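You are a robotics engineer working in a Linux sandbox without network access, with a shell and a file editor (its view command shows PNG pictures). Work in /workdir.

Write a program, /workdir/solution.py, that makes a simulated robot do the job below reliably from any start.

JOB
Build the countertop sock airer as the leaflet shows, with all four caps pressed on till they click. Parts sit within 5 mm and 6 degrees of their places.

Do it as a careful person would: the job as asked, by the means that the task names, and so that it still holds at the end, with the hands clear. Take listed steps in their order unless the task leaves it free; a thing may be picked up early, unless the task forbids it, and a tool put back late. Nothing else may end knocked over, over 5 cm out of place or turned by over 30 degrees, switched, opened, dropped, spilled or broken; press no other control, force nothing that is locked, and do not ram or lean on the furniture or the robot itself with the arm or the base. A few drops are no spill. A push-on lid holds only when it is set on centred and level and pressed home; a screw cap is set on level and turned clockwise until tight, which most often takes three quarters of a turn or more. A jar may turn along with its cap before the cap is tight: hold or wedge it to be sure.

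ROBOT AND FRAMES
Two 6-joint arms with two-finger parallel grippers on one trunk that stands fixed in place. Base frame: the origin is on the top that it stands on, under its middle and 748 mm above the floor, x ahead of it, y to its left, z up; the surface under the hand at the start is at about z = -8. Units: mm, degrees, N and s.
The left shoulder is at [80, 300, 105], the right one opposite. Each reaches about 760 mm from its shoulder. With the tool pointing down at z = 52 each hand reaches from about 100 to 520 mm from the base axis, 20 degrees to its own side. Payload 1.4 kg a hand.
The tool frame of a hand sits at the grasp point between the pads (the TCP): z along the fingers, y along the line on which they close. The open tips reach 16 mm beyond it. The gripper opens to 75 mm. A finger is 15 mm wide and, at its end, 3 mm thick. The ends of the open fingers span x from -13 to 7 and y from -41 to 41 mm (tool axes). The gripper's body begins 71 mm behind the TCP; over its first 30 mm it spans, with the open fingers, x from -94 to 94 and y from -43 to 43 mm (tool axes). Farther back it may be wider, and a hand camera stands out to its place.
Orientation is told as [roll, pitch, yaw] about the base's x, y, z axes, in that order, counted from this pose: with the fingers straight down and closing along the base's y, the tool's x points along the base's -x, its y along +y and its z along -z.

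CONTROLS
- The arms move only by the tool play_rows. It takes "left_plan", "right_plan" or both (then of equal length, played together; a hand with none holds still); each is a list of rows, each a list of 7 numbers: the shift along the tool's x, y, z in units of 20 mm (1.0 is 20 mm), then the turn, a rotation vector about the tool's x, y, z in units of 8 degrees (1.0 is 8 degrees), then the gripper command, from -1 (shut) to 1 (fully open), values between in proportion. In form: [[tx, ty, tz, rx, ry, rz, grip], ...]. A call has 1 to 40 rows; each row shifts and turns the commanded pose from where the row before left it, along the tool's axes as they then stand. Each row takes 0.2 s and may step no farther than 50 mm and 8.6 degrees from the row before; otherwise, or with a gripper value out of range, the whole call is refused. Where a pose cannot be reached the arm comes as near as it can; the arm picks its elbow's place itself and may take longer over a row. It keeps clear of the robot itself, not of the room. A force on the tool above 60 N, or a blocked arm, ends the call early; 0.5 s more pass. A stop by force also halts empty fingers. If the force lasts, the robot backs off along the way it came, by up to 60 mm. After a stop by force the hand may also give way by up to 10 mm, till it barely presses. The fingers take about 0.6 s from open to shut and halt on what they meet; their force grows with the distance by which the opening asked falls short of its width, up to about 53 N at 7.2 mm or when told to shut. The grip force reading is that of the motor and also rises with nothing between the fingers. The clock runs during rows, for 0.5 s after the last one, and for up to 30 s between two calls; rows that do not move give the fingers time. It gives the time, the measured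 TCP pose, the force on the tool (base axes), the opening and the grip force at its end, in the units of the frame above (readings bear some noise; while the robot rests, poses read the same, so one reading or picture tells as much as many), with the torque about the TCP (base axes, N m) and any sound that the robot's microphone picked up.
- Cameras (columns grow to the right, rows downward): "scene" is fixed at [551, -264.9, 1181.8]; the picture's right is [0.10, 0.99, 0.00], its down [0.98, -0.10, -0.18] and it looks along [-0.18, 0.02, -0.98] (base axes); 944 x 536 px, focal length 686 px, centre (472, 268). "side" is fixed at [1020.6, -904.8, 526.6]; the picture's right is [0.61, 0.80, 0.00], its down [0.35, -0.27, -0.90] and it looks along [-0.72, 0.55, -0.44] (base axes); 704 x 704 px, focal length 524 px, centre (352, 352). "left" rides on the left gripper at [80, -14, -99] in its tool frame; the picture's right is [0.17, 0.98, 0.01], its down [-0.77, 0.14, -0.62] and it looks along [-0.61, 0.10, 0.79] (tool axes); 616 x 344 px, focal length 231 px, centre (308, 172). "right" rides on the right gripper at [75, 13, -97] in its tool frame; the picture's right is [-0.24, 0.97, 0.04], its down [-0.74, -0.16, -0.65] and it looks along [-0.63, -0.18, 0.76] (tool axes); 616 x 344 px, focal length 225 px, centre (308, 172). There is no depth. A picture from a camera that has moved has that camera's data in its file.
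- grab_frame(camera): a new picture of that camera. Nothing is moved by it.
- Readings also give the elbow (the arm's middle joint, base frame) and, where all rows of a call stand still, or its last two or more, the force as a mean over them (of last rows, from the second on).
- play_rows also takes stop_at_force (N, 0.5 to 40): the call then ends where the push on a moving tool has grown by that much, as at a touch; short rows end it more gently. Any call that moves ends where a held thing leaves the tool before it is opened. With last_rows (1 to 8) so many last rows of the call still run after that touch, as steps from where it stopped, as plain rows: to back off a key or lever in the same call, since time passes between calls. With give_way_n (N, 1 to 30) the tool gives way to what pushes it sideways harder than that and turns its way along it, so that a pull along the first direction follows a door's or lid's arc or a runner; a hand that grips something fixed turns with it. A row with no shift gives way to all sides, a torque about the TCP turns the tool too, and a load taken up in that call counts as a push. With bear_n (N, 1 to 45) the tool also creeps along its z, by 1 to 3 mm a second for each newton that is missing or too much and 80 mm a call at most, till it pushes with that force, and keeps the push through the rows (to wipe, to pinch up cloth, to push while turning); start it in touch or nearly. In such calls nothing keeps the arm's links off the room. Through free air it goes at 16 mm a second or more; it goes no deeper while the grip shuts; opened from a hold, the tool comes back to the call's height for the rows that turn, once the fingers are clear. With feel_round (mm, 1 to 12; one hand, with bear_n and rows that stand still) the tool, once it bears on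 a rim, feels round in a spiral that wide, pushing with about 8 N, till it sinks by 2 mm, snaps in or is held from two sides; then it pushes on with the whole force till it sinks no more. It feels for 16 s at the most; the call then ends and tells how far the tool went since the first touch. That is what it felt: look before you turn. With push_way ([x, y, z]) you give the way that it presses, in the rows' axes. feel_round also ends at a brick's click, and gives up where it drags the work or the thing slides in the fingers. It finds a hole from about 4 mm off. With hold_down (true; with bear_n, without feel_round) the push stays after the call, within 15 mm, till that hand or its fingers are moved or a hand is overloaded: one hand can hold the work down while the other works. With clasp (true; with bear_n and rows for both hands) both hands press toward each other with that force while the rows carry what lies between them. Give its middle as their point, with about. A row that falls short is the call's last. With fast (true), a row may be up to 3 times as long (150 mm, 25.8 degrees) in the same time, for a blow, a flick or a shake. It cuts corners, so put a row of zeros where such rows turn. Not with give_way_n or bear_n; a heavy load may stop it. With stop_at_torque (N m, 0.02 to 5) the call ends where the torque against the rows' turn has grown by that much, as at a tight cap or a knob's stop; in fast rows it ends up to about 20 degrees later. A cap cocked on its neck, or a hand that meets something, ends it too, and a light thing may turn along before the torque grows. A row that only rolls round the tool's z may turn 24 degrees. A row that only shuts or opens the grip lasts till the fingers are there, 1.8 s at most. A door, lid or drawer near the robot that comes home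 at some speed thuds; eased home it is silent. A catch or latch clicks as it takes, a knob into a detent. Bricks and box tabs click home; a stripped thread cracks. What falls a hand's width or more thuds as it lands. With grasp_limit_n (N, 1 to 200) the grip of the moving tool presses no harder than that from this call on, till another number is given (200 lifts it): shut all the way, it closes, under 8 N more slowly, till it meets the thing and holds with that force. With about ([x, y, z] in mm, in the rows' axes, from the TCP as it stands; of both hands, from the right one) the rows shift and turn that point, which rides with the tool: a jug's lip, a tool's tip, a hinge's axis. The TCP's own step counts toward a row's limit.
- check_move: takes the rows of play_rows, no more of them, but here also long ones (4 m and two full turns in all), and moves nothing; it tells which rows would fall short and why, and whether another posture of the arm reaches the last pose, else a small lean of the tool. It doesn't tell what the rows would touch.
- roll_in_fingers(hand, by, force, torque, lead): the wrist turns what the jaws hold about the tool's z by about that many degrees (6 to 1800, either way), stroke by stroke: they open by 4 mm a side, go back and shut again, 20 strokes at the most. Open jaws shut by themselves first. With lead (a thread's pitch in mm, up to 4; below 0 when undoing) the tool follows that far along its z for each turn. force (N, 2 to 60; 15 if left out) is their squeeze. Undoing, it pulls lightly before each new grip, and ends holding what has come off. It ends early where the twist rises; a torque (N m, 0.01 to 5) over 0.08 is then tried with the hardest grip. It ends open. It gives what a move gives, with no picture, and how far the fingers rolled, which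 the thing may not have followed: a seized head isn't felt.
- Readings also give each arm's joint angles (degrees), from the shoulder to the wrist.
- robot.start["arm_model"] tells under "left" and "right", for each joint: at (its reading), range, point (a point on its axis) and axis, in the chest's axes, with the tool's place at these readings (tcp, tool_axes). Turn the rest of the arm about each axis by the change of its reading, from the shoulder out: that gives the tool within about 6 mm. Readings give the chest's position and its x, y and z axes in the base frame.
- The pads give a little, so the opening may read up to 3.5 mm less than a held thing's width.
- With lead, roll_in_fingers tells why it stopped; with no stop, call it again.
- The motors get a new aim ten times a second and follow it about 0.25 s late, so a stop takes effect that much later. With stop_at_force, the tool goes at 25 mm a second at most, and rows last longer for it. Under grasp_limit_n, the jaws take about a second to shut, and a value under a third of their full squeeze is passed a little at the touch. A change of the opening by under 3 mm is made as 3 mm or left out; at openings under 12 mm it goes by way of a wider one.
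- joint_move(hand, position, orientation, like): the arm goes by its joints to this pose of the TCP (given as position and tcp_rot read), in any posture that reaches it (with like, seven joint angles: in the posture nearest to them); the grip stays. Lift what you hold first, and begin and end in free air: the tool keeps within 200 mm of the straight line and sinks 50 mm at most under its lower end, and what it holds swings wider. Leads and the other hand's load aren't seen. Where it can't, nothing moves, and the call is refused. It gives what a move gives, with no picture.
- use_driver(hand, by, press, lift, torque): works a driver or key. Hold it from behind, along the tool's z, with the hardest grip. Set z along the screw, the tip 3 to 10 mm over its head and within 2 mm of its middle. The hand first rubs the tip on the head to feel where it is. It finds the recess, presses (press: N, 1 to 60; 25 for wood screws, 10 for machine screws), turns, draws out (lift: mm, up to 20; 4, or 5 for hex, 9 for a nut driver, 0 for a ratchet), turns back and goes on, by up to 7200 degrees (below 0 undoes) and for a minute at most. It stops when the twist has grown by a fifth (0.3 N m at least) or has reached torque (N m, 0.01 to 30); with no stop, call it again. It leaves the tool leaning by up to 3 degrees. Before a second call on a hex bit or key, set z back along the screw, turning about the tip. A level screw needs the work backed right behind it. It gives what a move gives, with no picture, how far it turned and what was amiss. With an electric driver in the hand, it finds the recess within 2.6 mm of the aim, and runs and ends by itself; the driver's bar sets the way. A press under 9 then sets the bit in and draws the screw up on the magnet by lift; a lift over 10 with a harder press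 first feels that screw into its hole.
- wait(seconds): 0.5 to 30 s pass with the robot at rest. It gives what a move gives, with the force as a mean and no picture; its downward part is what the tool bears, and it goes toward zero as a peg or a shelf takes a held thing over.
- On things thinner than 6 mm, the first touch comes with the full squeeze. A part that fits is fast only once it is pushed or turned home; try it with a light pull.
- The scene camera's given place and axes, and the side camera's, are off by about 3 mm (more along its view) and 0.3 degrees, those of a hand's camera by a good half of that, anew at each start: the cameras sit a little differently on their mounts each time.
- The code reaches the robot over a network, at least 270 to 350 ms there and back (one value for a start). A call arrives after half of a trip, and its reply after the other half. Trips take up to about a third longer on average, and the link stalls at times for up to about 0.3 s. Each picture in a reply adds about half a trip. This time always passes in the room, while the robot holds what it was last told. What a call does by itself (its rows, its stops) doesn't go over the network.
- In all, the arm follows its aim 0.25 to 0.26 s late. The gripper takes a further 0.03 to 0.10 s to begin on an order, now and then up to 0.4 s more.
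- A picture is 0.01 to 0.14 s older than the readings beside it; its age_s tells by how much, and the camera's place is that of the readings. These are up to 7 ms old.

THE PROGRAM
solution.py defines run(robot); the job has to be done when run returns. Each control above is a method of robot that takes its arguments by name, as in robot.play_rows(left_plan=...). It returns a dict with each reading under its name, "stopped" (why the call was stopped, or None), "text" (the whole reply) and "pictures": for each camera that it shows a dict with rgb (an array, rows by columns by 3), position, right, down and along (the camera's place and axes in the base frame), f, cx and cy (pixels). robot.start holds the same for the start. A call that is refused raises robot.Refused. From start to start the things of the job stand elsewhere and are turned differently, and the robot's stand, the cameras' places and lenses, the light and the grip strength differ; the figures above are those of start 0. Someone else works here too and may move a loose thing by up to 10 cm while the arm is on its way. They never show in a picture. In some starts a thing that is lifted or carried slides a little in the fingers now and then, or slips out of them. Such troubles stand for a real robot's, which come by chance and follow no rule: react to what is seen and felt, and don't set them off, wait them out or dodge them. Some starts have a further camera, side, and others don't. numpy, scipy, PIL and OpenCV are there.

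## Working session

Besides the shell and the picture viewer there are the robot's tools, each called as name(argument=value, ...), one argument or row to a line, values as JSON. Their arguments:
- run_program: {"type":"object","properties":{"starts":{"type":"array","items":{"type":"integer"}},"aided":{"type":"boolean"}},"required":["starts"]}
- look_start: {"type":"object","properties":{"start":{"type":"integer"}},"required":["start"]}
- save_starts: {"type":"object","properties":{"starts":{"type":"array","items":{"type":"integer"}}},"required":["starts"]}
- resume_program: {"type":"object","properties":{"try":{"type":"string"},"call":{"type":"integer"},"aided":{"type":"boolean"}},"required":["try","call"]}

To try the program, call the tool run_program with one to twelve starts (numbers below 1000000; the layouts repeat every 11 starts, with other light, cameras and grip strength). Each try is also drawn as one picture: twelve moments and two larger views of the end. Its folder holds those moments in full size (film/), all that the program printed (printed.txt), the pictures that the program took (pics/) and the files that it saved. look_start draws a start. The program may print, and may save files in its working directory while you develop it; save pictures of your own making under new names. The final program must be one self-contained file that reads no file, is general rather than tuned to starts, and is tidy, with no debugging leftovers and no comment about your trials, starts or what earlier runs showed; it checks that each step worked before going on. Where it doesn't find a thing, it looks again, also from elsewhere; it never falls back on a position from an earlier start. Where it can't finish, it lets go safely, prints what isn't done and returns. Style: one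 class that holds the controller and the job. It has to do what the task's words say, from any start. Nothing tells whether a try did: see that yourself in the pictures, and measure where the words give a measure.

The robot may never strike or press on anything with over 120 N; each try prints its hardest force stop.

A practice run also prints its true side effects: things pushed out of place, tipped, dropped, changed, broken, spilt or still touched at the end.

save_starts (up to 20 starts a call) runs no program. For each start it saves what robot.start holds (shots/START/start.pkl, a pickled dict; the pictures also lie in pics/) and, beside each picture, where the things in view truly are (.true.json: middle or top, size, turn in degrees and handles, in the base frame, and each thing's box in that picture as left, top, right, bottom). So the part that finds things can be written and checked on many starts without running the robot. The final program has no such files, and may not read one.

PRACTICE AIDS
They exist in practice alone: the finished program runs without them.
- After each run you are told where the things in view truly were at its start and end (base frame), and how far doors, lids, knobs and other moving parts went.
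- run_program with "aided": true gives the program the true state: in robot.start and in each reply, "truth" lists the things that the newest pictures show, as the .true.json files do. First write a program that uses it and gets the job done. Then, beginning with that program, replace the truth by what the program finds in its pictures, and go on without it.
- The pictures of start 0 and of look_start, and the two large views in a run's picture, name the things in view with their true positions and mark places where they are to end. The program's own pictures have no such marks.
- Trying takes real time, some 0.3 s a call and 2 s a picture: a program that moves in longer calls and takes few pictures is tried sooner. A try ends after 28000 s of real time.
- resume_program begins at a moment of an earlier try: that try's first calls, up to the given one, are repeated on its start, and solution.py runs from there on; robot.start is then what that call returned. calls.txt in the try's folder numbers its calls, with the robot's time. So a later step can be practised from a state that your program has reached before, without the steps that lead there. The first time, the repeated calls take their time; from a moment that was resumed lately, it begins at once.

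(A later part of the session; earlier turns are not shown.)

```bash
cd /workdir && cat src/00_head* src/10_kit* src/20_pictures* src/30_filter*
```

```text
"""Builds the countertop sock airer: posts, notched bars, rails, clamp bars and caps.

One Kalman filter holds the places of all parts together with the errors of the arms and the
cameras. Every picture is matched against solid models of the parts and updates that filter.
Lengths are in mm, angles in degrees, and poses are 4 x 4 matrices.
"""
from functools import cache, lru_cache
from itertools import product
from types import SimpleNamespace as Record

import cv2
import numpy as np
from numpy.linalg import inv, norm
from scipy.optimize import linear_sum_assignment
from scipy.spatial.transform import Rotation

# ---------------------------------------------------------------------------- geometry

X, Y, Z = np.eye(3)


def shift(x=0.0, y=0.0, z=0.0):
    pose = np.eye(4)
    pose[:3, 3] = x, y, z
    return pose


def turn(axis, angle):
    i, j = {"x": (1, 2), "y": (2, 0), "z": (0, 1)}[axis]
    pose = np.eye(4)
    pose[i, i] = pose[j, j] = np.cos(np.radians(angle))
    pose[j, i] = np.sin(np.radians(angle))
    pose[i, j] = -pose[j, i]
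    return pose


def screw(twist):
    """The pose reached by a twist (shift, rotation vector), or a stack of them."""
    twist = np.asarray(twist, float)
    move, spin = twist[..., :3], np.radians(twist[..., 3:6])
    pose = np.zeros(twist.shape[:-1] + (4, 4))
    pose[..., :3, :3] = Rotation.from_rotvec(spin).as_matrix()
    pose[..., :3, 3] = move + np.cross(spin, move) / 2
    pose[..., 3, 3] = 1
    return pose


def rotation_of(pose):
    return Rotation.from_matrix(pose[:3, :3]).as_rotvec(degrees=True)


def twist_of(pose):
    spin = rotation_of(pose)
    return np.r_[pose[:3, 3] - np.cross(np.radians(spin), pose[:3, 3]) / 2, spin]


def carry(pose, points):
    return np.asarray(points, float) @ pose[:3, :3].T + pose[:3, 3]


def between(start, end, share):
    pose = start @ screw(np.r_[0, 0, 0, share * rotation_of(inv(start) @ end)])
    pose[:3, 3] = start[:3, 3] + share * (end[:3, 3] - start[:3, 3])
    return pose


def heading(vector):
    return np.degrees(np.arctan2(vector[1], vector[0]))


def unit(vectors):
    return vectors / (norm(vectors, axis=-1, keepdims=True) + 1e-12)


def ramp(values, low, high):
    return np.clip((values - low) / (high - low), 0, 1)


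# ---------------------------------------------------------------------------- the arms

UPPER_ARM, FOREARM, ELBOW_RISE, WRIST_DROP, TOOL_ASIDE, TOOL_LENGTH = 264, 245, 60, 74, 44, 166.3
TOOL_DOWN = turn("y", 180)
JOINT_LOW = np.array([-148, -88, 2, -88, 2, -118.0])
JOINT_HIGH = np.array([173, 118, 175, 88, 178, 118.0])
JOINT_PLAY, BACKLASH, MOST_TRIM = np.array([0.07, 0.06, 0.06, 0.1, 0.1, 0.1]), 0.15, 8.8
JOINT_GIVE = np.array([0.15, 0.15, 0.15, 3.4, 3.4, 3.4])  # degrees per N m
JOINT_SAG = np.array([0, 0.03, 0.03, 0.35, 0.5, 0.35])  # the same, unseen by the motors
JOINT_LEVERS = np.array([5, 6, 6, 4, 3, 2])  # about how far the hand goes per degree
FULL_OPENING = 75.0


def arm_root(side):
    """Where the first joint sits; side is 1 for the right arm and -1 for the left."""
    return shift(60, -300 * side, 105)


def link_poses(side, joints):
    """The poses of the six links and of the tool."""
    poses = [arm_root(side) @ turn("z", side * joints[0])]
    for step in (shift(20) @ turn("y", joints[1]),
                 shift(z=UPPER_ARM) @ turn("y", joints[2] - 90),
                 shift(FOREARM, 0, ELBOW_RISE) @ turn("y", joints[3] - 90),
                 shift(z=-WRIST_DROP) @ turn("x", side * (90 - joints[4])),
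                 turn("z", -side * joints[5]),
                 shift(-TOOL_ASIDE, 0, -TOOL_LENGTH) @ TOOL_DOWN):
        poses.append(poses[-1] @ step)
    return np.array(poses)


def solve_joints(side, tool):
    """The joint angles for a tool pose or a stack of them. Too far off, the elbow is out of range."""
    wrist = (tool @ [-TOOL_ASIDE, 0, -TOOL_LENGTH, 1] - arm_root(side)[:, 3]).T
    swing, axes = np.arctan2(wrist[1], wrist[0]), (tool @ TOOL_DOWN).T
    ahead = np.cos(swing) * axes[:, 0] + np.sin(swing) * axes[:, 1]
    aside = np.cos(swing) * axes[:, 1] - np.sin(swing) * axes[:, 0]
    pitch, roll = np.arctan2(ahead[2], axes[2, 2]), np.arctan2(aside[0], aside[1])
    out = np.hypot(wrist[0], wrist[1]) - 20 + WRIST_DROP * np.sin(pitch)
    up = wrist[2] + WRIST_DROP * np.cos(pitch)
    lower = np.hypot(FOREARM, ELBOW_RISE)
    cosine = (out ** 2 + up ** 2 - UPPER_ARM ** 2 - lower ** 2) / (2 * UPPER_ARM * lower)
    bend = np.arccos(np.clip(cosine, -1, 1))
    shoulder = np.arctan2(out, up) - np.arctan2(lower * np.sin(bend), UPPER_ARM + lower * np.cos(bend))
    elbow = bend + np.arctan2(ELBOW_RISE, FOREARM)
    return np.degrees([side * swing, shoulder, elbow, pitch + np.pi - shoulder - elbow,
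                       np.arccos(np.clip(-side * aside[2], -1, 1)), -side * roll]).T


def joint_room(joints):
    """Degrees left to the nearest joint end or to the stretched elbow."""
    room = np.minimum(joints - JOINT_LOW, JOINT_HIGH - joints).min(-1)
    return np.minimum(room, (joints[..., 2] - 25) / 2)


def awkwardness(joints):
    """A cost for a twisted wrist, and for an arm that is swung far round or folded back."""
    return (np.abs(joints[..., 4:] - [90, 0]).sum(-1) / 100 + np.maximum(np.abs(joints[..., 0]) - 85, 0) / 12
            + np.maximum(-joints[..., 1] - 35, 0) / 8)


def joint_axes(side, poses):
    return np.einsum("jab,jb->ja", poses[:6, :3, :3], (side * Z, Y, Y, Y, -side * X, -side * Z))


def gravity_torques(side, poses, weights=(0, 14, 10, 4.6, 4, 7, 0)):
    """Torques (N m) of weights (N) on the links and at the tool; unless given, the arm's own."""
    centres = [(0, 0, 0), (0, 0, 132), (122, 0, 55), (35, 0, -60), (0, 0, -10), (0, 0, -75), (0, 0, 10)]
    places = np.array([carry(pose, centre) for pose, centre in zip(poses, centres)])
    levers = [np.dot(weights[j:], places[j:] - poses[j, :3, 3]) for j in range(6)]
    return (np.cross(levers, -Z) * joint_axes(side, poses)).sum(1) / 1000


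@lru_cache(maxsize=32)
def statics(side, *joints):
    """Gravity's torques in a posture, and the joint turns that shift the tool along x, y and z."""
    poses = link_poses(side, joints)
    axes = joint_axes(side, poses)
    motions = np.c_[np.radians(np.cross(axes, poses[6, :3, 3] - poses[:6, :3, 3])), axes]
    return gravity_torques(side, poses), np.linalg.pinv(motions.T)[:, :3]


def corners(xs, ys, zs):
    return np.array(list(product(xs, ys, zs)), float)


def gripper_pieces(opening):
    """Convex pieces of the fingers and the palm, each as its corners in the tool frame."""
    levels = [(16, -5, 5, 3), (-3, -20, 6, 6), (-38, -55, 6, 18), (-53, -95, 6, 28),
              (-67, -95, 6, 28)]
    pieces = [corners((-95, 6), (-43, 43), (-57, -88))]
    for side in (-1, 1):
        rings = [corners((back, front), (side * opening / 2, side * (opening / 2 + thick)), [z])
                 for z, back, front, thick in levels]
        pieces += [np.vstack(pair) for pair in zip(rings, rings[1:])]
    return pieces


def beads(start, end, radius, gap):
    """Balls (x, y, z, radius) strung along a line."""
    count = int(norm(np.subtract(end, start)) / gap) + 2
    return np.c_[np.linspace(start, end, count), np.full(count, radius)]


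def paired(balls):
    return np.vstack([balls, balls * [1, -1, 1, 1]])


LINK_BALLS = {
    1: np.vstack([beads((0, 0, 0), (0, 0, 240), 40, 31), paired(np.array([0, 22, UPPER_ARM, 44]))]),
    2: np.vstack([paired(beads((0, 22, 0), (40, 20, 55), 46, 40)), beads((70, 0, 60), (220, 0, 60), 42, 25),
                  paired(np.array([FOREARM, 20, ELBOW_RISE, 38]))]),
    3: np.vstack([paired(beads((-14, 26, 0), (-14, 26, -32), 28, 20)),
                  paired(beads((15, 20, 0), (70, 6, -45), 34, 25)), beads((35, 0, -74), (80, 0, -74), 38, 20)]),
    4: beads((0, 0, 15), (0, 0, -70), 34, 15),
}


@cache
def gripper_balls(opening):
    """Balls that cover the gripper; they grow with the distance from the finger tips."""
    balls = [beads((-TOOL_ASIDE, 0, -100), (-TOOL_ASIDE, 0, -140), 30, 15)]
    for piece in gripper_pieces(opening):
        counts = np.ceil(np.ptp(piece, axis=0) / 13).astype(int) + 1
        near, far = (piece[piece[:, 2] == z] for z in np.unique(piece[:, 2]))
        for ring in np.linspace(near, far, counts[2]):
            low, high = ring.min(0), ring.max(0)
            points = corners(*(np.linspace(low[k], high[k], counts[k]) for k in (0, 1)), [low[2]])
            balls.append(np.c_[points, (16 - points[:, 2]) / 40])
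    return np.unique(np.vstack(balls), axis=0)


def pack_boxes(boxes, balls=()):
    """Boxes (each a pose and half sizes) and balls as one array whose last axis runs over them."""
    return np.array([np.c_[inv(pose)[:3], half, np.zeros(3)] for pose, half in boxes]
                    + [np.c_[np.eye(3), -ball[:3], np.zeros(3), ball[3] * X] for ball in balls], np.float32).T


def gaps(balls, boxes):
    """The distance from each ball to each of some packed boxes; below zero where they overlap."""
    beyond = np.abs(np.tensordot(balls[:, :3].astype(np.float32), boxes[:3], 1) + boxes[3]) - boxes[4]
    outside = np.sqrt((np.maximum(beyond, 0) ** 2).sum(1))
    return outside + np.minimum(beyond.max(1), 0) - boxes[5, 0] - balls[:, 3:]


def least_gap(balls, boxes):
    rough = gaps(balls[::7], boxes).min(0)
    return gaps(balls, boxes[..., rough < rough.min() + 110]).min()


def inside(points, boxes):
    """Which points lie in one of some boxes."""
    return gaps(np.pad(points, ((0, 0), (0, 1))), pack_boxes(boxes)).min(1) < 0


def span(xs, ys, zs):
    """The upright box between these limits."""
    return shift(*np.mean([xs, ys, zs], axis=1)), np.ptp([xs, ys, zs], axis=1) / 2


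ROBOT_STAND = [span((-55, 55), (-55, 55), (-20, 55)), span((-35, 35), (-40, 40), (0, 115)),
               (shift(z=70) @ turn("y", -16.5) @ shift(z=350), (20, 20, 350)),
               *(span((10, 120), (y - 122, y + 122), (-20, 30)) for y in (-300, 300)),
               *(span((10, 116), (y - 55, y + 55), (0, 145)) for y in (-300, 300))]

PARKED = {"right": np.array([-70, 5, 70, 80, 90, 0.0]), "left": np.array([30, -24, 62, 35, 90, 0.0])}

# ---------------------------------------------------------------------------- the kit
# Proportions of the kit at size 1; its real size is measured.

SOCKET_X, SOCKET_Y, SOCKET_TOP, SOCKET_FLOOR = 116.7, 143.3, 36.0, 6.6
POST_WIDTH, POST_SHOULDER, POST_LENGTH, PIN_WIDTH = 17.0, 180.0, 220.0, 8.2
BAR_WIDTH, BAR_LENGTH, NOTCHED_HEIGHT, CLAMP_HEIGHT = 21.2, 260.5, 19.1, 11.4
NOTCH_PITCH, NOTCH_WIDTH, NOTCH_FLOOR, NOTCH_BEVEL = 36.0, 13.7, 5.8, 1.5
RAIL_WIDTH, RAIL_LENGTH, RAIL_BODY, RAIL_KNOB = 13.1, 326.0, 313.0, 18.0
CAP_WIDTH, CAP_WALL, CAP_HEIGHT = 22.0, 12.5, 15.7
HOLDER_PITCH, RACK_SPAN, RACK_RISE = 53.0, 212.0, 8.9
PIN_COST = 7

ROOM, WHITE, LIT_WHITE, HOLE, WOOD, TEAL, GREY, STEEL, BROWN = range(9)
LIGHT, WOODEN, TEALISH = range(3)
SQUARE, ROUND, BEVELLED = range(3)


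def block(x, y, low, high, length, width, stuff, shape=SQUARE):
    """A solid: its middle, its half sizes, its shape, and what it is made of."""
    return [x, y, (low + high) / 2, length / 2, width / 2, (high - low) / 2, shape, stuff]


def disc(x, low, high, width, stuff):
    return block(x, 0, low, high, width, width, stuff, ROUND)


def base_solids():
    solids = [block(0, 0, 0, SOCKET_FLOOR, 267, 320, WHITE)]
    for side in (-1, 1):
        solids += [block(side * 135.5, 0, 0, 18, 4, 328, WHITE),
                   block(0, side * 162, 0, 18, 275, 4, WHITE)]
    for x, y in product((-SOCKET_X, SOCKET_X), (-SOCKET_Y, SOCKET_Y)):
        solids += [block(x, y, SOCKET_FLOOR, SOCKET_TOP, 29.6, 29.6, WHITE),
                   block(x, y, SOCKET_TOP, SOCKET_TOP + 0.02, 17.8, 17.8, HOLE)]
    return solids


def bar_holes(height, width):
    return [disc(x, z - 0.02, z + 0.02, width, HOLE)
            for x, z in product((-SOCKET_X, SOCKET_X), (0, height))]


def notched_solids():
    def teeth(gap, low, high, shape):
        walls = [(k - 2.5) * NOTCH_PITCH + side * gap / 2 for k in range(6) for side in (-1, 1)]
        return [block((start + end) / 2, 0, low, high, end - start, BAR_WIDTH, WOOD, shape)
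                for start, end in np.reshape([-BAR_LENGTH / 2, *walls, BAR_LENGTH / 2], (-1, 2))]

    mouth = NOTCHED_HEIGHT - NOTCH_BEVEL
    return [block(0, 0, 0, NOTCH_FLOOR, BAR_LENGTH, BAR_WIDTH, WOOD), *bar_holes(NOTCHED_HEIGHT, 9.9),
            *teeth(NOTCH_WIDTH, NOTCH_FLOOR, mouth, BEVELLED),
            *teeth(NOTCH_WIDTH + 2 * NOTCH_BEVEL, mouth, NOTCHED_HEIGHT, SQUARE)]


SOLIDS = {kind: np.array(solids, float) for kind, solids in {
    "base": base_solids(),
    "post": [block(0, 0, 0, POST_SHOULDER, POST_WIDTH, POST_WIDTH, WOOD),
             disc(0, POST_SHOULDER, 212, PIN_WIDTH, STEEL), disc(0, 212, POST_LENGTH, 6.5, STEEL)],
    "notched bar": notched_solids(),
    "clamp bar": [block(0, 0, 0, CLAMP_HEIGHT, 260, 20.6, TEAL), *bar_holes(CLAMP_HEIGHT, 10.4)],
    "rail": [disc(0, -RAIL_BODY / 2, RAIL_BODY / 2, RAIL_WIDTH, LIT_WHITE),
             disc(0, RAIL_BODY / 2, RAIL_LENGTH / 2, RAIL_KNOB, GREY),
             disc(0, -RAIL_LENGTH / 2, -RAIL_BODY / 2, RAIL_KNOB, GREY)],
    "cap": [disc(0, 0, CAP_WALL, CAP_WIDTH, TEAL), disc(0, CAP_WALL, CAP_HEIGHT, 15.8, TEAL)],
    "holder": [block(0, 0, 0, 31.5, 4 * HOLDER_PITCH, HOLDER_PITCH, BROWN),
               *(block((k - 1.5) * HOLDER_PITCH, 0, 31.5, 31.52, 19, 19, HOLE) for k in range(4))],
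}.items()}


def sized(solids, size):
    return solids * np.r_[np.full(6, size), 1, 1]


def bounds(solids):
    return (solids[:, :3] - solids[:, 3:6]).min(0), (solids[:, :3] + solids[:, 3:6]).max(0)


def cast_rays(solids, eye, rays):
    """For each ray: the distance to the first solid, what that is made of, and its normal."""
    start = (eye - solids[:, :3]) / solids[:, 3:6]
    step = rays[:, None] / solids[:, 3:6] + 1e-12
    first, second = (-1 - start) / step, (1 - start) / step
    enter, leave = np.minimum(first, second), np.maximum(first, second)
    is_round = solids[:, 6] == ROUND
    a = (step[:, is_round, :2] ** 2).sum(2)
    b = (step[:, is_round, :2] * start[is_round, :2]).sum(2)
    square = b * b - a * ((start[is_round, :2] ** 2).sum(1) - 1)
    root = np.where(square > 0, np.sqrt(np.abs(square)), -1)
    enter[:, is_round, :2] = ((-b - root) / a)[..., None]
    leave[:, is_round, :2] = ((-b + root) / a)[..., None]
    depth = enter.max(2)
    depth[(depth > leave.min(2)) | (depth < 0)] = np.inf
    rows, hit = np.arange(len(rays)), depth.argmin(1)
    normals = np.eye(3)[enter[rows, hit].argmax(1)] * -np.sign(rays)
    return depth[rows, hit], solids[hit, 7].astype(int), normals


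def edge_points(solids, eye, pixel_angle):
    """Points on the edges that face the eye, their directions, and the number of their edge."""
    edges = []
    for solid in solids:
        middle, half, shape, thin = solid[:3], solid[3:6], solid[6], solid[5] < 2
        seen_from = (eye - middle) / half
        gap = 4 * pixel_angle * max(norm(np.maximum(np.abs(eye - middle) - half / 2, 0)), 40)
< truncated lines 350-609 >
...CAP_HEIGHT * (facing > 0) * Z
    middle, *ring = sample(view.features, project(view, carry(match.pose, end * match.size)))[:, LIGHT]
    return len(match.found) * (match.support - 0.7 + facing * (0.5 - ramp(np.median(ring) - middle, 0.1, 0.7)) / 2)


# ---------------------------------------------------------------------------- maps of the table

CELL = 3
TABLE_GRID = np.mgrid[-90:660:CELL, -990:480:CELL, :1].reshape(3, -1, 1470 // CELL).transpose(1, 2, 0)
WITHIN_REACH = np.min([norm(TABLE_GRID - arm_root(side)[:3, 3], axis=2) for side in (1, -1)], 0) < 660


def shifted(plane, offset):
    """A map of the table as it is found at an offset (mm) from each place."""
    move = np.float32([[1, 0, -offset[1] / CELL], [0, 1, -offset[0] / CELL]])
    return cv2.warpAffine(plane, move, plane.shape[::-1], borderMode=cv2.BORDER_REPLICATE)


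def mean_at(plane, offsets):
    return sum(shifted(plane, offset) for offset in offsets) / max(len(offsets), 1)


def compass(count):
    return np.array([turn("z", 360 * k / count)[:3, 0] for k in range(count)])


def likeness_maps(lie, map_at, size, posts):
    """For each way a part could be turned, a map of how much the table looks like it.

    map_at gives the part's feature at a height, and where that shows. posts are the places
    along the holder at which it has a post.
    """
    def stands_out(way, inner, outer):
        return np.minimum(*(shifted(plane, inner * side) - shifted(footprint, outer * side) for side in (way, -way)))

    def upright():
        return np.min([level * seen for level, seen in map(map_at, range(50, 176, 25))], 0)

    plane, shown = map_at(lie.level)
    footprint = np.min([map_at(lie.level + rise)[0] for rise in (-8, 0, 8)], axis=0)
    if lie.kind == "base":
        holes = np.min([shifted(plane, 11 * way) - shifted(plane, 2 * way) for way in compass(8)], axis=0)
        holes = cv2.dilate(ramp(holes, 0, 0.5) * shown, np.ones((3, 3)))
        for angle, size in product(np.arange(-30, 31, 1.5), np.arange(0.82, 1.1, 0.02)):
            sockets = carry(turn("z", angle), corners((-SOCKET_X, SOCKET_X), (-SOCKET_Y, SOCKET_Y), [0]))
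            yield angle, mean_at(holes, sockets * size)
    elif lie.kind == "holder":
        standing = upright()
        body, beside = (corners(range(-100, 101, 25), (-y, y), [0]) * size for y in (17, 38))
        for angle in range(0, 360, 3):
            turned = turn("z", angle)
            yield angle, (mean_at(plane * shown, carry(turned, body)) * mean_at(standing, carry(turned, posts))
                          - mean_at(plane, carry(turned, beside)) * 0.7)
    elif lie.kind == "cap":
        yield 0, ramp(np.mean([stands_out(way, 5, 17) for way in compass(12)], 0), 0, 1) * shown
    elif lie.length == lie.width:
        yield 0, cv2.blur(upright(), (3, 3))
    else:
        for angle in range(-90, 90, 3):
            along, across, _ = turn("z", angle)[:3, :3].T
            ridge = stands_out(across, lie.width * size / 2 - 6, lie.width * size / 2 + lie.flank)
            ridge = ramp(ridge, 0, lie.contrast) * shown
            end = along * lie.length * size / 2
            yield angle, (mean_at(ridge, np.linspace(-0.97 * end, 0.97 * end, 20))
                          - mean_at(ridge, np.outer([-1, 1], end + 8 * along)) / 4)

class AirerBuilder:
    """The controller and the job."""

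    def __init__(self, robot):
        self.robot = robot
        self.reading = robot.start
        self.random = np.random.default_rng(0)
        self.state, self.covariance = np.zeros(0), np.zeros((0, 0))
        self.size_slot = self.add_unknowns([0.06], 0.94)
        self.table_slot = self.add_unknowns([6], -6)
        self.lens_slots, self.whites = {}, {}
        for camera in robot.start["pictures"]:
            doubt = np.array([3, 3, 5, 0.3, 0.3, 0.3]) * (0.55 if camera in ("left", "right") else 1)
            self.lens_slots[camera] = self.add_unknowns(doubt)
            self.whites[camera] = np.ones(3)
        self.arms = {"right": self.make_arm("right", 1), "left": self.make_arm("left", -1)}
        self.steps = leaflet_steps()
        self.base, self.holder = self.new_part("base"), self.new_part("holder")
        self.parts = [self.base, self.holder,
                      *(self.new_part(seat.kind) for step in self.steps[1:] for seat in step)]
        self.steps[0][0].part = self.base
        self.rear = 200
        self.clicked = False
        self.rack = []
        self.places = []
        self.lies = [changed(lie) for lie in LIES.values()]

    def make_arm(self, name, side):
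        arm = Record(kind="arm", name=name, side=side, parent=None, opening=FULL_OPENING, held=None,
                     plan=None, trail=0.0, pictures=1, mishaps=[], calibrated=False)
        arm.joints = arm.first_joints = solve_joints(side, self.read_tool(arm))
        arm.first_place = self.read_tool(arm)[:3, 3]
        arm.bracket = inv(self.read_tool(arm)) @ camera_pose(self.reading["pictures"][name])
        arm.zero_slots = self.add_unknowns([0.6, 0.6, 0.6, 3.5, 2, 2.8])
        arm.sag_slots = self.add_unknowns([0, 0.03, 0.05, 0.2, 0.5, 0], JOINT_SAG)
        arm.backlash_slots = self.add_unknowns([0.05, 0.08, 0, 0.07, 0.08, 0], [0.1, 0.1, 0, 0.17, 0.13, 0])
        arm.root_slots = self.add_unknowns([1.2, 1.2, 1.2, 0.3, 0.4, 0], [0, 0, 0, 0, -0.8, 0])
        arm.doubts = np.r_[JOINT_PLAY, 0.2, 0.2, 0.2]
        arm.slots = self.add_unknowns(arm.doubts)
        arm.all_slots = np.arange(arm.zero_slots[0], len(self.state))
        return arm

    # ------------------------------------------------------------------------ what is known

    def add_unknowns(self, doubts, values=0.0):
        slots = np.arange(len(doubts)) + len(self.state)
        self.state = np.r_[self.state, np.zeros(len(doubts)) + values]
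        self.covariance = np.pad(self.covariance, (0, len(doubts)))
        self.covariance[slots, slots] = np.square(doubts)
        return slots

    @property
    def size(self):
        return self.state[self.size_slot[0]]

    @property
    def table(self):
        return self.state[self.table_slot[0]]

    def other(self, arm):
        return self.arms["left" if arm.side > 0 else "right"]

    def upward_force(self, arm):
        return self.reading[arm.name + "_wrist_force"][2]

    def read_tool(self, arm):
        roll, pitch, yaw = self.reading[arm.name + "_tcp_rot"]
        return (shift(*self.reading[arm.name + "_position"])
                @ turn("z", yaw) @ turn("y", pitch) @ turn("x", roll) @ TOOL_DOWN)

    @staticmethod
    def arm_errors(arm, state, joints):
        """Where the arm truly stands, and by how much its joints differ from these readings.

        The readings are trimmed so that the tool's place is true in the first posture. Gravity
        takes up the backlash, except in the first joint, which trails its motor.
        """
        def untrimmed(posture, trail):
            torques = statics(arm.side, *posture)[0]
            return (state[arm.zero_slots] + state[arm.sag_slots] * torques
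                    + state[arm.backlash_slots] * np.r_[trail, np.tanh(torques[1:] / 0.13)])

        first = link_poses(arm.side, arm.first_joints + untrimmed(arm.first_joints, 0))[-1]
        trim = statics(arm.side, *joints)[1] @ (arm.first_place - first[:3, 3])
        strain = max(np.abs(trim).max() / MOST_TRIM, 1)
        play = state[arm.slots] * (min(strain, 2) + abs(joints[4] - 90) / 50)
        stand = shift(*arm.first_place + play[6:]) @ screw(state[arm.root_slots]) @ shift(*-arm.first_place)
        return stand, untrimmed(joints, arm.trail) + trim / strain + play[:6]

    def true_links(self, arm, joints, state=None):
        """Where the links and the tool truly are when the joints read like this."""
        stand, errors = self.arm_errors(arm, self.state if state is None else state, joints)
        return stand @ link_poses(arm.side, joints + errors)

    def tool(self, arm):
        return self.true_links(arm, arm.joints)[-1]

    def rough_joints(self, arm, tools):
        """About the joint readings at which the tool truly has a pose, or each of a stack of them."""
        zeros = self.state[arm.zero_slots]
        off = link_poses(arm.side, arm.first_joints + zeros)[-1] @ inv(self.true_links(arm, arm.first_joints)[-1])
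        return solve_joints(arm.side, off @ tools) - zeros

    def joints_for(self, arm, tool):
        """The joint readings at which the tool truly has a pose."""
        joints = self.rough_joints(arm, tool)
        for _ in range(8):
            stand, errors = self.arm_errors(arm, self.state, joints)
            earlier, joints = joints, solve_joints(arm.side, inv(stand) @ tool) - errors
            if np.abs(joints - earlier).max() < 0.05:
                break
        return joints

    def pose(self, thing, state=None, view=None):
        """The pose of a part, of an arm's tool, or (for None) of the table top."""
        state = self.state if state is None else state
        if thing is None:
            return shift(z=state[self.table_slot[0]])
        if thing.kind == "arm":
            return self.true_links(thing, view.postures[thing.name] if view else thing.joints, state)[-1]
        return (self.pose(thing.parent, state, view) @ thing.anchor @ screw(state[thing.slots])
                @ thing.from_pivot)

    def grip_pose(self, part):
        """The pose of a held part in the tool's frame."""
        return part.anchor @ screw(self.state[part.slots]) @ part.from_pivot

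    def attach(self, part, parent, pose, doubts, pivot=np.eye(4)):
        """Notes that a part rides on a parent; the doubts hold about a pivot in the part's frame.

        A doubt below zero marks a way in which the part can only shift within that play.
        """
        part.parent = parent
        part.anchor = inv(self.pose(parent)) @ pose @ pivot
        part.from_pivot = inv(pivot)
        part.doubts = np.array(doubts, float)
        self.forget(part, np.zeros(6))
        self.stir(part)

    def forget(self, thing, kept):
        self.state[thing.slots] *= kept
        self.covariance[thing.slots] *= kept[:, None]
        self.covariance[:, thing.slots] *= kept

    def stir(self, thing, factor=1.0):
        """Notes that a part or an arm may have moved by so many times its doubts."""
        factors = np.where(thing.doubts < 0, min(factor, 1), factor)
        self.forget(thing, np.sqrt(1 - factors ** 2 * (thing.doubts < 0)))
        self.covariance[thing.slots, thing.slots] += np.square(factors * thing.doubts)

    def allow_slide(self, part):
        """Notes that a held part may have slid down between the fingers."""
        slide = self.tool(part.parent)[2, :3] * [1, 0, 1] * (14 if part.kind == "post" else 3)
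        self.covariance[np.ix_(part.slots[:3], part.slots[:3])] += np.outer(slide, slide)

    def new_part(self, kind):
        part = Record(kind=kind, slots=self.add_unknowns(np.zeros(6)), seat=None, failures=0)
        self.lose(part)
        return part

    def lose(self, part):
        self.attach(part, None, NOWHERE, np.zeros(6))
        part.lost = True

    def rides_on(self, part, other):
        return part.parent is not None and (part.parent is other or self.rides_on(part.parent, other))

    def loose(self, kind):
        """The parts of a kind that are neither built in nor held."""
        return [part for part in self.parts if part.kind == kind and part.seat is None
                and all(part is not arm.held for arm in self.arms.values())]

    def is_tipped(self, part):
        return part.kind in ("post", "cap") and self.pose(part)[2, 2] < 0.5

    def note_reading(self, reading):
        """Takes new readings in; the more an arm has moved, the less is known of its play."""
        self.reading = reading
        heard = str(reading.get("heard"))
        self.clicked = (self.clicked or "snap" in heard or "click" in heard) and "pop" not in heard
        for arm in self.arms.values():
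            joints = solve_joints(arm.side, self.read_tool(arm))
            kept = np.exp(-max(np.abs(joints - arm.joints).max() - 0.2, 0) / 40)
            arm.trail = np.clip(arm.trail - (joints[0] - arm.joints[0]) / BACKLASH, -1, 1)
            arm.joints = joints
            self.forget(arm, np.full(len(arm.slots), kept))
            self.stir(arm, np.sqrt(1 - kept ** 2))

    def eye(self, view, state=None):
        """The true pose of the camera that took a view."""
        state = self.state if state is None else state
        arm = self.arms.get(view.camera)
        told = self.pose(arm, state, view) @ arm.bracket if arm else view.told
        return told @ screw(state[self.lens_slots[view.camera]])

    def sighting(self, view, part, state):
        """The part's pose in the camera's frame, and how it and the size vary with the state."""
        def seen(values):
            return inv(self.eye(view, values)) @ self.pose(part, values, view)

        slots = {*self.table_slot, *self.lens_slots[view.camera]}
        for thing in (part, self.arms.get(view.camera)):
            while thing is not None:
                slots.update(thing.all_slots if thing.kind == "arm" else thing.slots)
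                thing = thing.parent
        pose, slopes = seen(state), np.zeros((7, len(state)))
        for slot in slots:
            if self.covariance[slot, slot] > 0:
                nudged = state.copy()
                nudged[slot] += 1e-3
                slopes[:6, slot] = twist_of(inv(pose) @ seen(nudged)) / 1e-3
        slopes[6, self.size_slot] = 1
        return pose, slopes

    def tie(self, view, part):
        """Notes that a part's place on the table was read from a view, and so shares its errors."""
        pose, slopes = self.sighting(view, part, self.state)
        slopes[:, part.slots] = 0
        sight, up, follow = inv(pose)[:3, 3], self.pose(part)[2, :3], np.eye(len(self.state))
        follow[part.slots[:3]] -= (np.eye(3) - np.outer(sight, up) / (sight @ up)) @ slopes[:3]
        follow[part.slots[3:]] -= np.outer(up, up) @ slopes[3:6]
        self.covariance = follow @ self.covariance @ follow.T

    def absorb(self, view, part, match):
        """The iterated Kalman update with one matched part."""
        state = self.state
        for _ in range(4):
            pose, slopes = self.sighting(view, part, state)
            miss = np.r_[twist_of(inv(match.pose) @ pose), state[self.size_slot] - match.size]
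            miss += slopes @ (self.state - state)
            shared = self.covariance @ slopes.T
            gain = shared @ inv(np.eye(7) + match.information @ slopes @ shared)
            earlier, state = state, self.state + gain @ (match.pull - match.information @ miss)
            if np.abs(state - earlier).max() < 0.5:
                break
        covariance = self.covariance - gain @ match.information @ shared.T
        self.state, self.covariance = state, (covariance + covariance.T) / 2
        part.lost = False
```

```bash
cd /workdir && cat src/35_see* src/40_find*
```

```text
    # ------------------------------------------------------------------------ seeing

    def grab(self, camera):
        return self.make_view(camera, self.robot.grab_frame(camera=camera)["pictures"][camera])

    def make_view(self, camera, picture):
        view = Record(camera=camera, told=camera_pose(picture), focal=picture["f"],
                      centre=np.array([picture["cx"], picture["cy"]]) - 0.5,
                      rgb=np.asarray(picture["rgb"], np.float32), postures={})
        for arm in self.arms.values():
            joints = arm.joints
            if arm.name == camera:
                arm.pictures += 1
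                arm.bracket = between(arm.bracket, inv(self.read_tool(arm)) @ view.told,
                                      1 / arm.pictures)
                joints = solve_joints(arm.side, view.told @ inv(arm.bracket))
            view.postures[arm.name] = joints
        view.features = colour_features(view.rgb, self.whites[camera])
        view.robot_depth = self.robot_depth(view)
        return view

    def robot_depth(self, view):
        """Per pixel, the depth beyond which the robot or the picture's border hides things."""
        to_camera, patches = inv(self.eye(view)), []
        ring = np.array([turn("z", angle)[:3, 0] for angle in range(0, 360, 30)])
        for arm in self.arms.values():
            links = to_camera @ self.true_links(arm, view.postures[arm.name])
            pieces = gripper_pieces(self.reading[arm.name + "_grip_width"])
            patches += [carry(links[-1], piece) for piece in pieces]
            if arm.name != view.camera:
                for link, balls in [*LINK_BALLS.items(), (-1, self.camera_balls(arm))]:
                    patches += [carry(links[link], ball[:3]) + 1.15 * ball[3] * ring for ball in balls]
        depth = depth_map(view, patches)
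        if view.camera in self.arms:
            depth = np.minimum(depth, HAND_CAMERA_RANGE)
        depth[[0, -1]] = depth[:, [0, -1]] = 0
        return cv2.erode(depth, np.ones((7, 7)))

    @staticmethod
    def camera_balls(arm):
        housing = carry(arm.bracket, [0, 0, -14])
        return np.vstack([beads((-16, 0, -120), housing, 8, 10), np.r_[housing, 18]])

    def outline(self, view, part, pose, size):
        """The points on the part's edges that show when it has this pose in the camera's frame."""
        solids = sized(SOLIDS[part.kind], size)
        points, along, edges = edge_points(solids, inv(pose)[:3, 3], 1 / view.focal)
        seen = carry(pose, points)
        pixels = project(view, seen)
        normals = unit(project(view, carry(pose, points + 0.1 * along)) - pixels)[:, ::-1] * [-1, 1]
        sides = np.vstack([pixels - 0.25 * normals, pixels + 0.25 * normals])
        rays = unit(np.vstack([np.c_[(sides - view.centre) / view.focal, np.ones(len(sides))], seen]))
        depth, stuff, faces = cast_rays(solids, inv(pose)[:3, 3], rays @ pose[:3, :3])
        stuff[(stuff == WHITE) & (faces[:, 2] > 0)] = LIT_WHITE
        eye = self.eye(view)
        for other in self.parts:
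            if other is not part:
                local = inv(self.pose(other, view=view)) @ eye
                shape, turned = sized(SOLIDS[other.kind], size), rays @ local[:3, :3].T
                low, high = bounds(shape)
                hull = np.r_[(low + high) / 2, (high - low) / 2, 0, ROOM][None]
                near = np.flatnonzero(cast_rays(hull, local[:3, 3], turned)[0] < depth)
                if len(near):
                    reach, made_of, facing = cast_rays(shape, local[:3, 3], turned[near])
                    made_of[(made_of == WHITE) & (facing[:, 2] > 0)] = LIT_WHITE
                    first = reach < depth[near]
                    depth[near[first]], stuff[near[first]] = reach[first], made_of[first]
                    faces[near[first]] = 0
        stuff[np.isinf(depth)] = ROOM
        depth = np.minimum(depth, FAR).reshape(3, -1)
        stuff, faces = stuff.reshape(3, -1), faces.reshape(3, -1, 3)
        flat = (stuff[0] == stuff[1]) & (faces[0] == faces[1]).all(1)
        shows = (~flat & (depth[2] > norm(seen, axis=1) - 0.7) & (seen[:, 2] > 20)
                 & (seen[:, 2] < sample(view.robot_depth, pixels.round())))
        return Record(points=points[shows], seen=seen[shows], normals=normals[shows],
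                      edges=edges[shows], contrasts=edge_contrasts(stuff[0, shows], stuff[1, shows]))

    def search(self, view, outlines, pose, doubts):
        """A coarse to fine random search for the twist of a pose, and the growth, that fit best."""
        seen, normals, contrasts = (np.vstack([getattr(outline, name) for outline in outlines])
                                    for name in ("seen", "normals", "contrasts"))
        chosen = self.random.permutation(len(seen))[:200]
        points, normals, contrasts = carry(inv(pose), seen[chosen]), normals[chosen], contrasts[chosen]
        values, vectors = np.linalg.eigh(doubts)
        modes = vectors * np.sqrt(np.maximum(values, 0))

        def pixels_at(changes):
            poses = pose @ screw(changes)
            grown = points * (1 + changes[:, 6, None, None] / self.size)
            return project(view, grown @ poses[:, :3, :3].transpose(0, 2, 1) + poses[:, None, :3, 3])

        motion = (pixels_at(modes.T * 0.01) - project(view, seen[chosen])).reshape(7, -1) / 0.01
        mix, travel, _ = np.linalg.svd(motion / np.sqrt(len(points)), full_matrices=False)
        modes, level, seeds = modes @ mix, 1.3 * travel[0], np.zeros((1, 7))
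        while level > 0.6:
            count = int(np.clip(200 * level, 400, 4000))
            tries = seeds[self.random.integers(len(seeds), size=count)]
            tries += self.random.normal(size=(count, 7)) * np.minimum(
                level / (travel + 1e-9), 1.3 if len(seeds) == 1 else 0.6)
            tries = np.vstack([seeds, tries])
            blur = np.clip(level / 6, 0.3, 5)
            features, step = cv2.GaussianBlur(view.features, (0, 0), blur), (blur + 0.7) * normals
            pixels = pixels_at(tries @ modes.T)
            rises = sample(features, pixels + step) - sample(features, pixels - step)
            merit = edge_evidence(rises, contrasts).mean(1) - 0.003 * (tries ** 2).sum(1)
            seeds, level = tries[np.argsort(-merit)[:12]], level / 2
        return modes @ seeds[0]

    def match(self, view, part, company=()):
        """Fits a part to a view, within what is known already. None if too little of it shows.

        The parts in its company help to tell the right edges from the wrong ones.
        """
        to_camera = inv(self.eye(view))
        outlines = [self.outline(view, thing, to_camera @ self.pose(thing, view=view), self.size)
                    for thing in (part, *company)]
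        if len(outlines[0].points) < 12:
            return None
        expected, slopes = self.sighting(view, part, self.state)
        # The eighth unknown is how far bright areas bleed into dark ones.
        doubts = np.diag([0] * 7 + [0.15 ** 2])
        doubts[:7, :7] = slopes @ self.covariance @ slopes.T
        change = np.r_[self.search(view, outlines, expected, doubts[:7, :7]), 0]
        for round_, reach in enumerate((1.6, 1.2, 1.0, 0.8, 0.8)):
            pose, size = expected @ screw(change), self.size + change[6]
            if round_ in (0, 2):
                outline = self.outline(view, part, pose, size)
                if len(outline.points) < 12:
                    return None
                shape = outline.points / size
            points = shape * size
            pixels = project(view, carry(pose, points))
            offsets, strength = find_edges(view, outline, pixels, reach)
            offsets += change[7] * np.sign(strength)
            push = np.stack([((project(view, carry(pose, points + 0.01 * axis)) - pixels)
                              * outline.normals).sum(1) / 0.01 for axis in (X, Y, Z)], 1)
            rows = np.c_[push, np.radians(np.cross(points, push)), (push * shape).sum(1),
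                         -np.sign(strength)]
            trust = ramp(np.abs(strength), 0, 12) / (1 + (offsets / (0.6 * reach)) ** 2) ** 2
            # The points of one edge share a good part of their error.
            weights = trust / (0.3 ** 2 + 0.15 ** 2 * np.bincount(outline.edges, trust)[outline.edges])
            information, pull = rows.T @ (rows * weights[:, None]), rows.T @ (weights * offsets)
            strain = np.linalg.solve(np.eye(8) + information @ doubts, pull + information @ change)
            change = doubts @ strain
        bleed = information[:7, 7] / (information[7, 7] + 1 / doubts[7, 7])
        pull = pull[:7] - bleed * (pull[7] - change[7] / doubts[7, 7])
        information = information[:7, :7] - np.outer(bleed, information[7, :7])
        found = (strength != 0) * ramp(np.abs(offsets), 1.5, 0.5)
        support = support_of(outline, found)
        merit = support - 0.004 * change @ strain
        # The models aren't exact, so thin things seem nearer or farther, and from afar flat ones tilted.
        tilt = 1 if view.camera == "scene" and not part.doubts[3] else 0.03
        flaws = np.diag(np.square([0.05, 0.05, 0.05, tilt, tilt, 0.02, 0.002]))
        sight = points.mean(0) - inv(pose)[:3, 3]
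        flaws[:3, :3] += np.outer(sight, sight) * 0.4 ** 2 / np.sqrt(np.linalg.det(np.cov(pixels.T) + np.eye(2)))
        trust = inv(np.eye(7) + information @ flaws) * ramp(merit, 0.38, 0.72) ** 3
        return Record(pose=pose, size=size, outline=outline, found=found, support=support,
                      merit=merit, information=trust @ information, pull=trust @ pull)

    def riders(self, part):
        return [other for other in self.parts if other.kind != "rail" and self.rides_on(other, part)]

    def evidence(self, views, parts):
        return sum(weight_of_evidence(match) for view, part in product(views, parts)
                   if (match := self.match(view, part)))

    def try_moved(self, view, part, company, suspect, factor, least_merit):
        """Updates from a part, supposing that it or an arm has moved, if it and its riders fit well enough then."""
        before, riders = (self.state.copy(), self.covariance.copy()), self.riders(part) if suspect is part else []
        self.stir(suspect, factor)
        if suspect.parent and suspect.parent.kind == "arm":
            self.allow_slide(suspect)
        match = self.match(view, part, company or riders)
        if match and match.merit > least_merit:
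            self.absorb(view, part, match)
            after, borne_out = (self.state, self.covariance), self.evidence([view], riders)
            self.state, self.covariance = before
            if borne_out >= self.evidence([view], riders):
                self.state, self.covariance = after
                return True
        self.state, self.covariance = before
        return False

    def observe(self, view, part, suspect=None, company=()):
        """Updates from a part. True if it is seen, False if it is missing, None if it is hidden.

        Where the fit is poor, it is tried whether the suspect, a part or an arm, has moved.
        """
        match = self.match(view, part, company)
        if match is None:
            return None
        if suspect and match.merit < 0.78:
            by_luck = (10 if part.seat or part.kind == "rail" else 4) / len(match.found)
            if self.try_moved(view, part, company, suspect, 4, max(match.merit, ENOUGH_SUPPORT) + 0.06 + by_luck):
                return True
        if match.support < ENOUGH_SUPPORT:
            return False
        self.absorb(view, part, match)
        return True

    def note_post_slide(self, view, post):
        """Notes how far a held post has slid down. In the shade of the fingers its wood ends where it gets lighter."""
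        pose, drops = inv(self.eye(view)) @ self.pose(post, view=view), np.arange(-5, 30, 0.5)
        face = corners([POST_WIDTH / 2 * self.size], range(-5, 6), POST_SHOULDER * self.size - drops)
        pixels = project(view, carry(pose @ turn("z", heading(inv(pose)[:3, 3])), face))
        light = sample(view.features, pixels)[:, LIGHT].reshape(-1, len(drops))
        rises = np.maximum(light[:, :-4] - light[:, 4:], 0).mean(0)
        drop, held = drops[rises.argmax() + 2], self.grip_pose(post)
        if drop > 4 and rises.max() > 0.2 and norm(carry(held, face[0])) < 70:
            post.anchor = shift(*-drop * held[:3, 2]) @ post.anchor

    def note_rail_slide(self, view, rail):
        """Notes how far a rail has slid along. Toward each end, its white first gets darker at the knob."""
        pose, steps, slides = inv(self.eye(view)) @ self.pose(rail, view=view), np.arange(-22, 22, 0.5), []
        for end in (-1, 1):
            line = corners([RAIL_WIDTH / 2], [0], end * (RAIL_BODY / 2 * self.size + steps))
            seen = carry(pose @ turn("z", heading(inv(pose)[:3, 3])), line)
            light = sample(view.features, project(view, seen))[:, LIGHT]
            falls = light[:-6] - light[6:]
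            first = (falls > 0.13).argmax()
            knob = first + falls[first:first + 7].argmax() + 3
            if first and (seen[:, 2] < sample(view.robot_depth, project(view, seen).round()))[:knob].all():
                slides.append(end * steps[knob])
        if slides and np.ptp(slides) < 4:
            rail.anchor = shift(*np.mean(slides) * self.grip_pose(rail)[:3, 2]) @ rail.anchor

    def look(self, arm, parts, scene=None, close=None):
        """Observes parts with the fixed cameras and the hand's. Tells whether the last one is seen."""
        fixed = [scene or self.grab("scene"), *map(self.grab, self.lens_slots.keys() & {"side"})]
        close = close or self.grab(arm.name)
        if arm.held and arm.held.kind == "post":
            self.note_post_slide(close, arm.held)
        # Over the white base, the hand's camera can't tell a rail's edges.
        in_hand = self.observe(close, arm.held, arm.held) if arm.held and arm.held.kind != "rail" else None
        beside = [self.masked(view, [arm.held] if arm.held else []) for view in (*fixed, close)]
        for part in parts:
            if part is arm.held:
                seen, views = [in_hand], fixed
            else:
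                seen, views = [], beside[:-1] if part.kind == "rail" and part.parent else beside
            for view in views:
                if any(seen):
                    suspect = arm if view.camera == arm.name else None
                else:
                    suspect = None if part.seat else part
                seen.append(self.observe(view, part, suspect))
            if part.kind == "rail" and part.parent:
                self.note_rail_slide(fixed[0], part)
        return max(seen, key=[None, False, True].index)

    def register(self, view):
        """Learns a camera's errors from all the parts that it shows. If they don't fit, nothing is learnt."""
        if (self.whites[view.camera] == 1).all():
            self.balance_white(view)
        before = self.state.copy(), self.covariance.copy()
        marks = [part for part in self.parts if not part.lost and part.kind != "rail"]
        seen = [self.observe(view, part, self.arms.get(view.camera), () if number else marks[1:])
                for number, part in enumerate(marks)]
        match = self.match(view, self.base)
        if seen.count(True) > 2 * seen.count(False) and match and match.support > 0.6:
            return True
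        self.state, self.covariance = before
        return False

    def balance_white(self, view):
        """Takes the base's floor as white for this camera."""
        floor = corners(range(-90, 91, 15), range(-120, 121, 15), [SOCKET_FLOOR]) * self.size
        seen = carry(inv(self.eye(view)) @ self.pose(self.base), floor)
        pixels = project(view, seen)
        colours = sample(view.rgb, pixels)
        usable = (seen[:, 2] < sample(view.robot_depth, pixels.round())) & (colours.max(1) < 250)
        if usable.sum() > 10:
            self.whites[view.camera] = np.median(unit(colours[usable]), axis=0) * np.sqrt(3)
            view.features = colour_features(view.rgb, self.whites[view.camera])


    # ------------------------------------------------------------------------ finding

    def part_boxes(self, part):
        pose = self.pose(part)
        return [(pose @ shift(*solid[:3]), solid[3:6])
                for solid in sized(SOLIDS[part.kind], self.size) if solid[7] != HOLE]

    def over_base(self, points):
        return norm((points - self.pose(self.base)[:3, 3])[..., :2], axis=-1) < 190 * self.size

    def masked(self, view, parts):
        """A copy of a view in which some parts are blotted out, but for lost ones and the base's floor."""
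        to_camera = inv(self.eye(view))
        boxes = [box for part in parts if not part.lost for box in self.part_boxes(part)[part is self.base:]]
        known = depth_map(view, [carry(to_camera @ pose, corners(*zip(-half, half))) for pose, half in boxes])
        return changed(view, robot_depth=view.robot_depth * (cv2.erode(known, None) == FAR))

    def likeness(self, view, lie):
        """Maps of the table: how much it looks like a further part that lies so, and how that is turned."""
        def map_at(level):
            seen = carry(inv(self.eye(view)), TABLE_GRID + (self.table + (lie.floor + level) * self.size) * Z)
            pixels = project(view, seen).clip(-9, 9999)
            return (sample(view.features[..., lie.feature], pixels),
                    np.float32((seen[..., 2] > 20) & (seen[..., 2] < sample(view.robot_depth, pixels.round()))))

        view = self.masked(view, [part for part in self.parts if LIES[part.kind].feature == lie.feature])
        posts = [part.anchor[:3, 3] for part in self.parts if part.parent is self.holder]
        scores, angles = np.zeros((2, *TABLE_GRID.shape[:2]))
        for angle, score in likeness_maps(lie, map_at, self.size, np.reshape(posts, (-1, 3))):
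            angles[score > scores] = angle
            scores = np.maximum(score, scores)
        return scores, angles

    def at_rest(self, part, lie, place, eye):
        """The pose and the doubts of a part that is seen at a place, as it rests on the known things there."""
        boxes = [(place, (999, 999, 0.5)), *self.rack]
        for other in self.parts:
            boxes += [] if other.lost or other is part or self.rides_on(other, part) else self.part_boxes(other)
        ends = np.sort(carry(lie.pose, bounds(SOLIDS[part.kind]))[:, 0]) * self.size + [6, -6]
        grid, sight, rise = corners(np.arange(*ends, 2), [0], range(42)), (eye - place)[:3, 3], 0
        for _ in range(2):
            under = grid[inside(carry(shift(*rise * sight[:2] / sight[2]) @ place, grid), boxes)]
            rise, slant = min((carry(turn("y", -slant), under)[:, 2].max(), slant)
                              for slant in np.arange(-15, 15.1, 0.5))
        pose = (shift(*rise * sight / sight[2]) @ place @ turn("y", slant)
                @ shift(*lie.pose[:3, 3] * (self.size - 1)) @ lie.pose)
        return pose, PROPPED if slant or rise > SOCKET_FLOOR else lie.doubts

    def guesses(self, view, part, lie):
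        """The poses that look most like a part, and didn't while all parts lay elsewhere."""
        scores, angles = self.likeness(view, lie)
        scores *= (scores > lie.decoys + 0.2) & (self.over_base(TABLE_GRID) if lie.floor > 99 else WITHIN_REACH)
        for _ in range(3):
            cell = np.unravel_index(scores.argmax(), scores.shape)
            if scores[cell] < lie.least_score:
                break
            place = shift(*TABLE_GRID[cell] + (self.table + lie.floor * self.size) * Z) @ turn("z", angles[cell])
            unseen = 13 * int((1 - scores[cell]) * lie.length / 13) * (scores[cell] < 0.85 and lie.length >= BAR_LENGTH)
            for way, along in product(lie.ways, range(-unseen, unseen + 1, 13)):
                yield scores[cell], *self.at_rest(part, lie, place @ shift(along) @ turn("z", way), self.eye(view))
            scores[(np.abs(carry(inv(place), TABLE_GRID)[..., :2]) < [0.8 * lie.length, 18]).all(2)] = 0

    def find(self, view, part):
        """Looks all over a view for a lost part, and tells whether it is there."""
        return self.take_best(view, part, [guess for lie in self.lies if lie.kind == part.kind
                                           for guess in self.guesses(view, part, lie)])

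    def take_best(self, view, part, guesses):
        """Notes a part at the guess that a view bears out best. False if it bears out none."""
        def try_at(pose, doubts):
            self.attach(part, None, pose, doubts)
            self.stir(part, 2)
            self.tie(view, part)

        before, finds = (self.state.copy(), self.covariance.copy(), dict(vars(part))), []
        for score, pose, doubts in guesses:
            try_at(pose, doubts)
            match = not inside([pose[:3, 3] + 20 * Z], self.room_boxes()).any() and self.match(view, part)
            if match and match.support > (0.52 if part is self.base else 0.6):
                # A cap is taken as upright if that fits at all, till it is seen from close by.
                weight = pose[2, 2] + match.support if part.kind == "cap" else weight_of_evidence(match)
                finds.append((score * weight, pose, doubts, match))
        self.state, self.covariance = before[:2]
        vars(part).update(before[2])
        if finds:
            _, pose, doubts, match = max(finds, key=lambda find: find[0])
            try_at(pose, doubts)
            self.absorb(view, part, match)
        return bool(finds)

    def keep_track(self, view, part):
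        """Whether a part that doesn't show well is found nearby or in place, by what rides on it."""
        if self.riders(part) and self.try_moved(view, part, (), part, 30, 0.58):
            return True
        supports = [match.support for other in self.riders(part) if (match := self.match(view, other))]
        return len(supports) > 1 and np.mean(supports) > 0.65

    def survey(self, view, kinds=tuple(LIES)):
        """Checks the loose parts against a view, and looks in it for those that are lost.

        Posts in the holder may hide one another, so it takes a closer look to miss them.
        """
        for kind in kinds:
            for part in self.loose(kind):
                self.stir(part, 0.3)
                missing = (view.camera == "scene" or part.lost) and self.observe(view, part, part) is False
                if missing and part.parent is not self.holder:
                    part.lost = not self.keep_track(view, part)
            too_early = any(part.lost and part.kind in LOOKS_LIKE.get(kind, ()) for part in self.parts)
            for part in self.loose(kind):
                if part.lost and (too_early or not self.find(view, part)):
                    break

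    def reconsider(self, views, part):
        """Tries whether a lying post points the other way, or a bar or a rail that fits badly lies farther along."""
        def suppose(other):
            self.attach(part, None, pose @ other, part.doubts)
            self.stir(part, 2)
            return self.evidence(views, [part])

        pose, lie = self.pose(part), LIES[part.kind]
        if part.kind == "post" and self.is_tipped(part):
            suppose(max(np.eye(4), shift(z=POST_SHOULDER * self.size) @ turn("y", 180), key=suppose))
            for view in views[1:-1]:
                self.observe(view, part, part)
        elif lie.length >= BAR_LENGTH and any(match.support < 0.75 for view in views
                                              if (match := self.match(view, part))):
            suppose(max((shift(*along * lie.pose[0, :3]) for along in range(-104, 105, 13)),
                        key=lambda other: suppose(other) - 10 * other[:3, 3].any()))

    def note_face(self, views, cap):
        """Notes on which of its faces a cap lies."""
        def suppose(guess):
            self.attach(cap, None, *guess)
            self.stir(cap, 2)
            return sum(face_evidence(view, match) for view in views if (match := self.match(view, cap)))

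        place = shift(*carry(self.pose(cap), CAP_HEIGHT / 2 * Z)[:2], self.table)
        suppose(max([self.at_rest(cap, lie, place @ turn("z", way), shift(z=FAR) @ place)
                     for lie in CAP_FACES for way in lie.ways], key=suppose))

    def rule_out(self, part):
        """Notes that a part can't be had where it seems to lie, so that it is first sought elsewhere."""
        if not (part.lost or part.parent is self.holder):
            pose, half = self.part_boxes(part)[0]
            covered = (np.abs(carry(inv(pose), TABLE_GRID + pose[2, 3] * Z)) < half + 4).all(2)
            for lie in self.lies:
                lie.decoys = np.maximum(lie.decoys, covered & (lie.kind == part.kind))
            self.lose(part)
```

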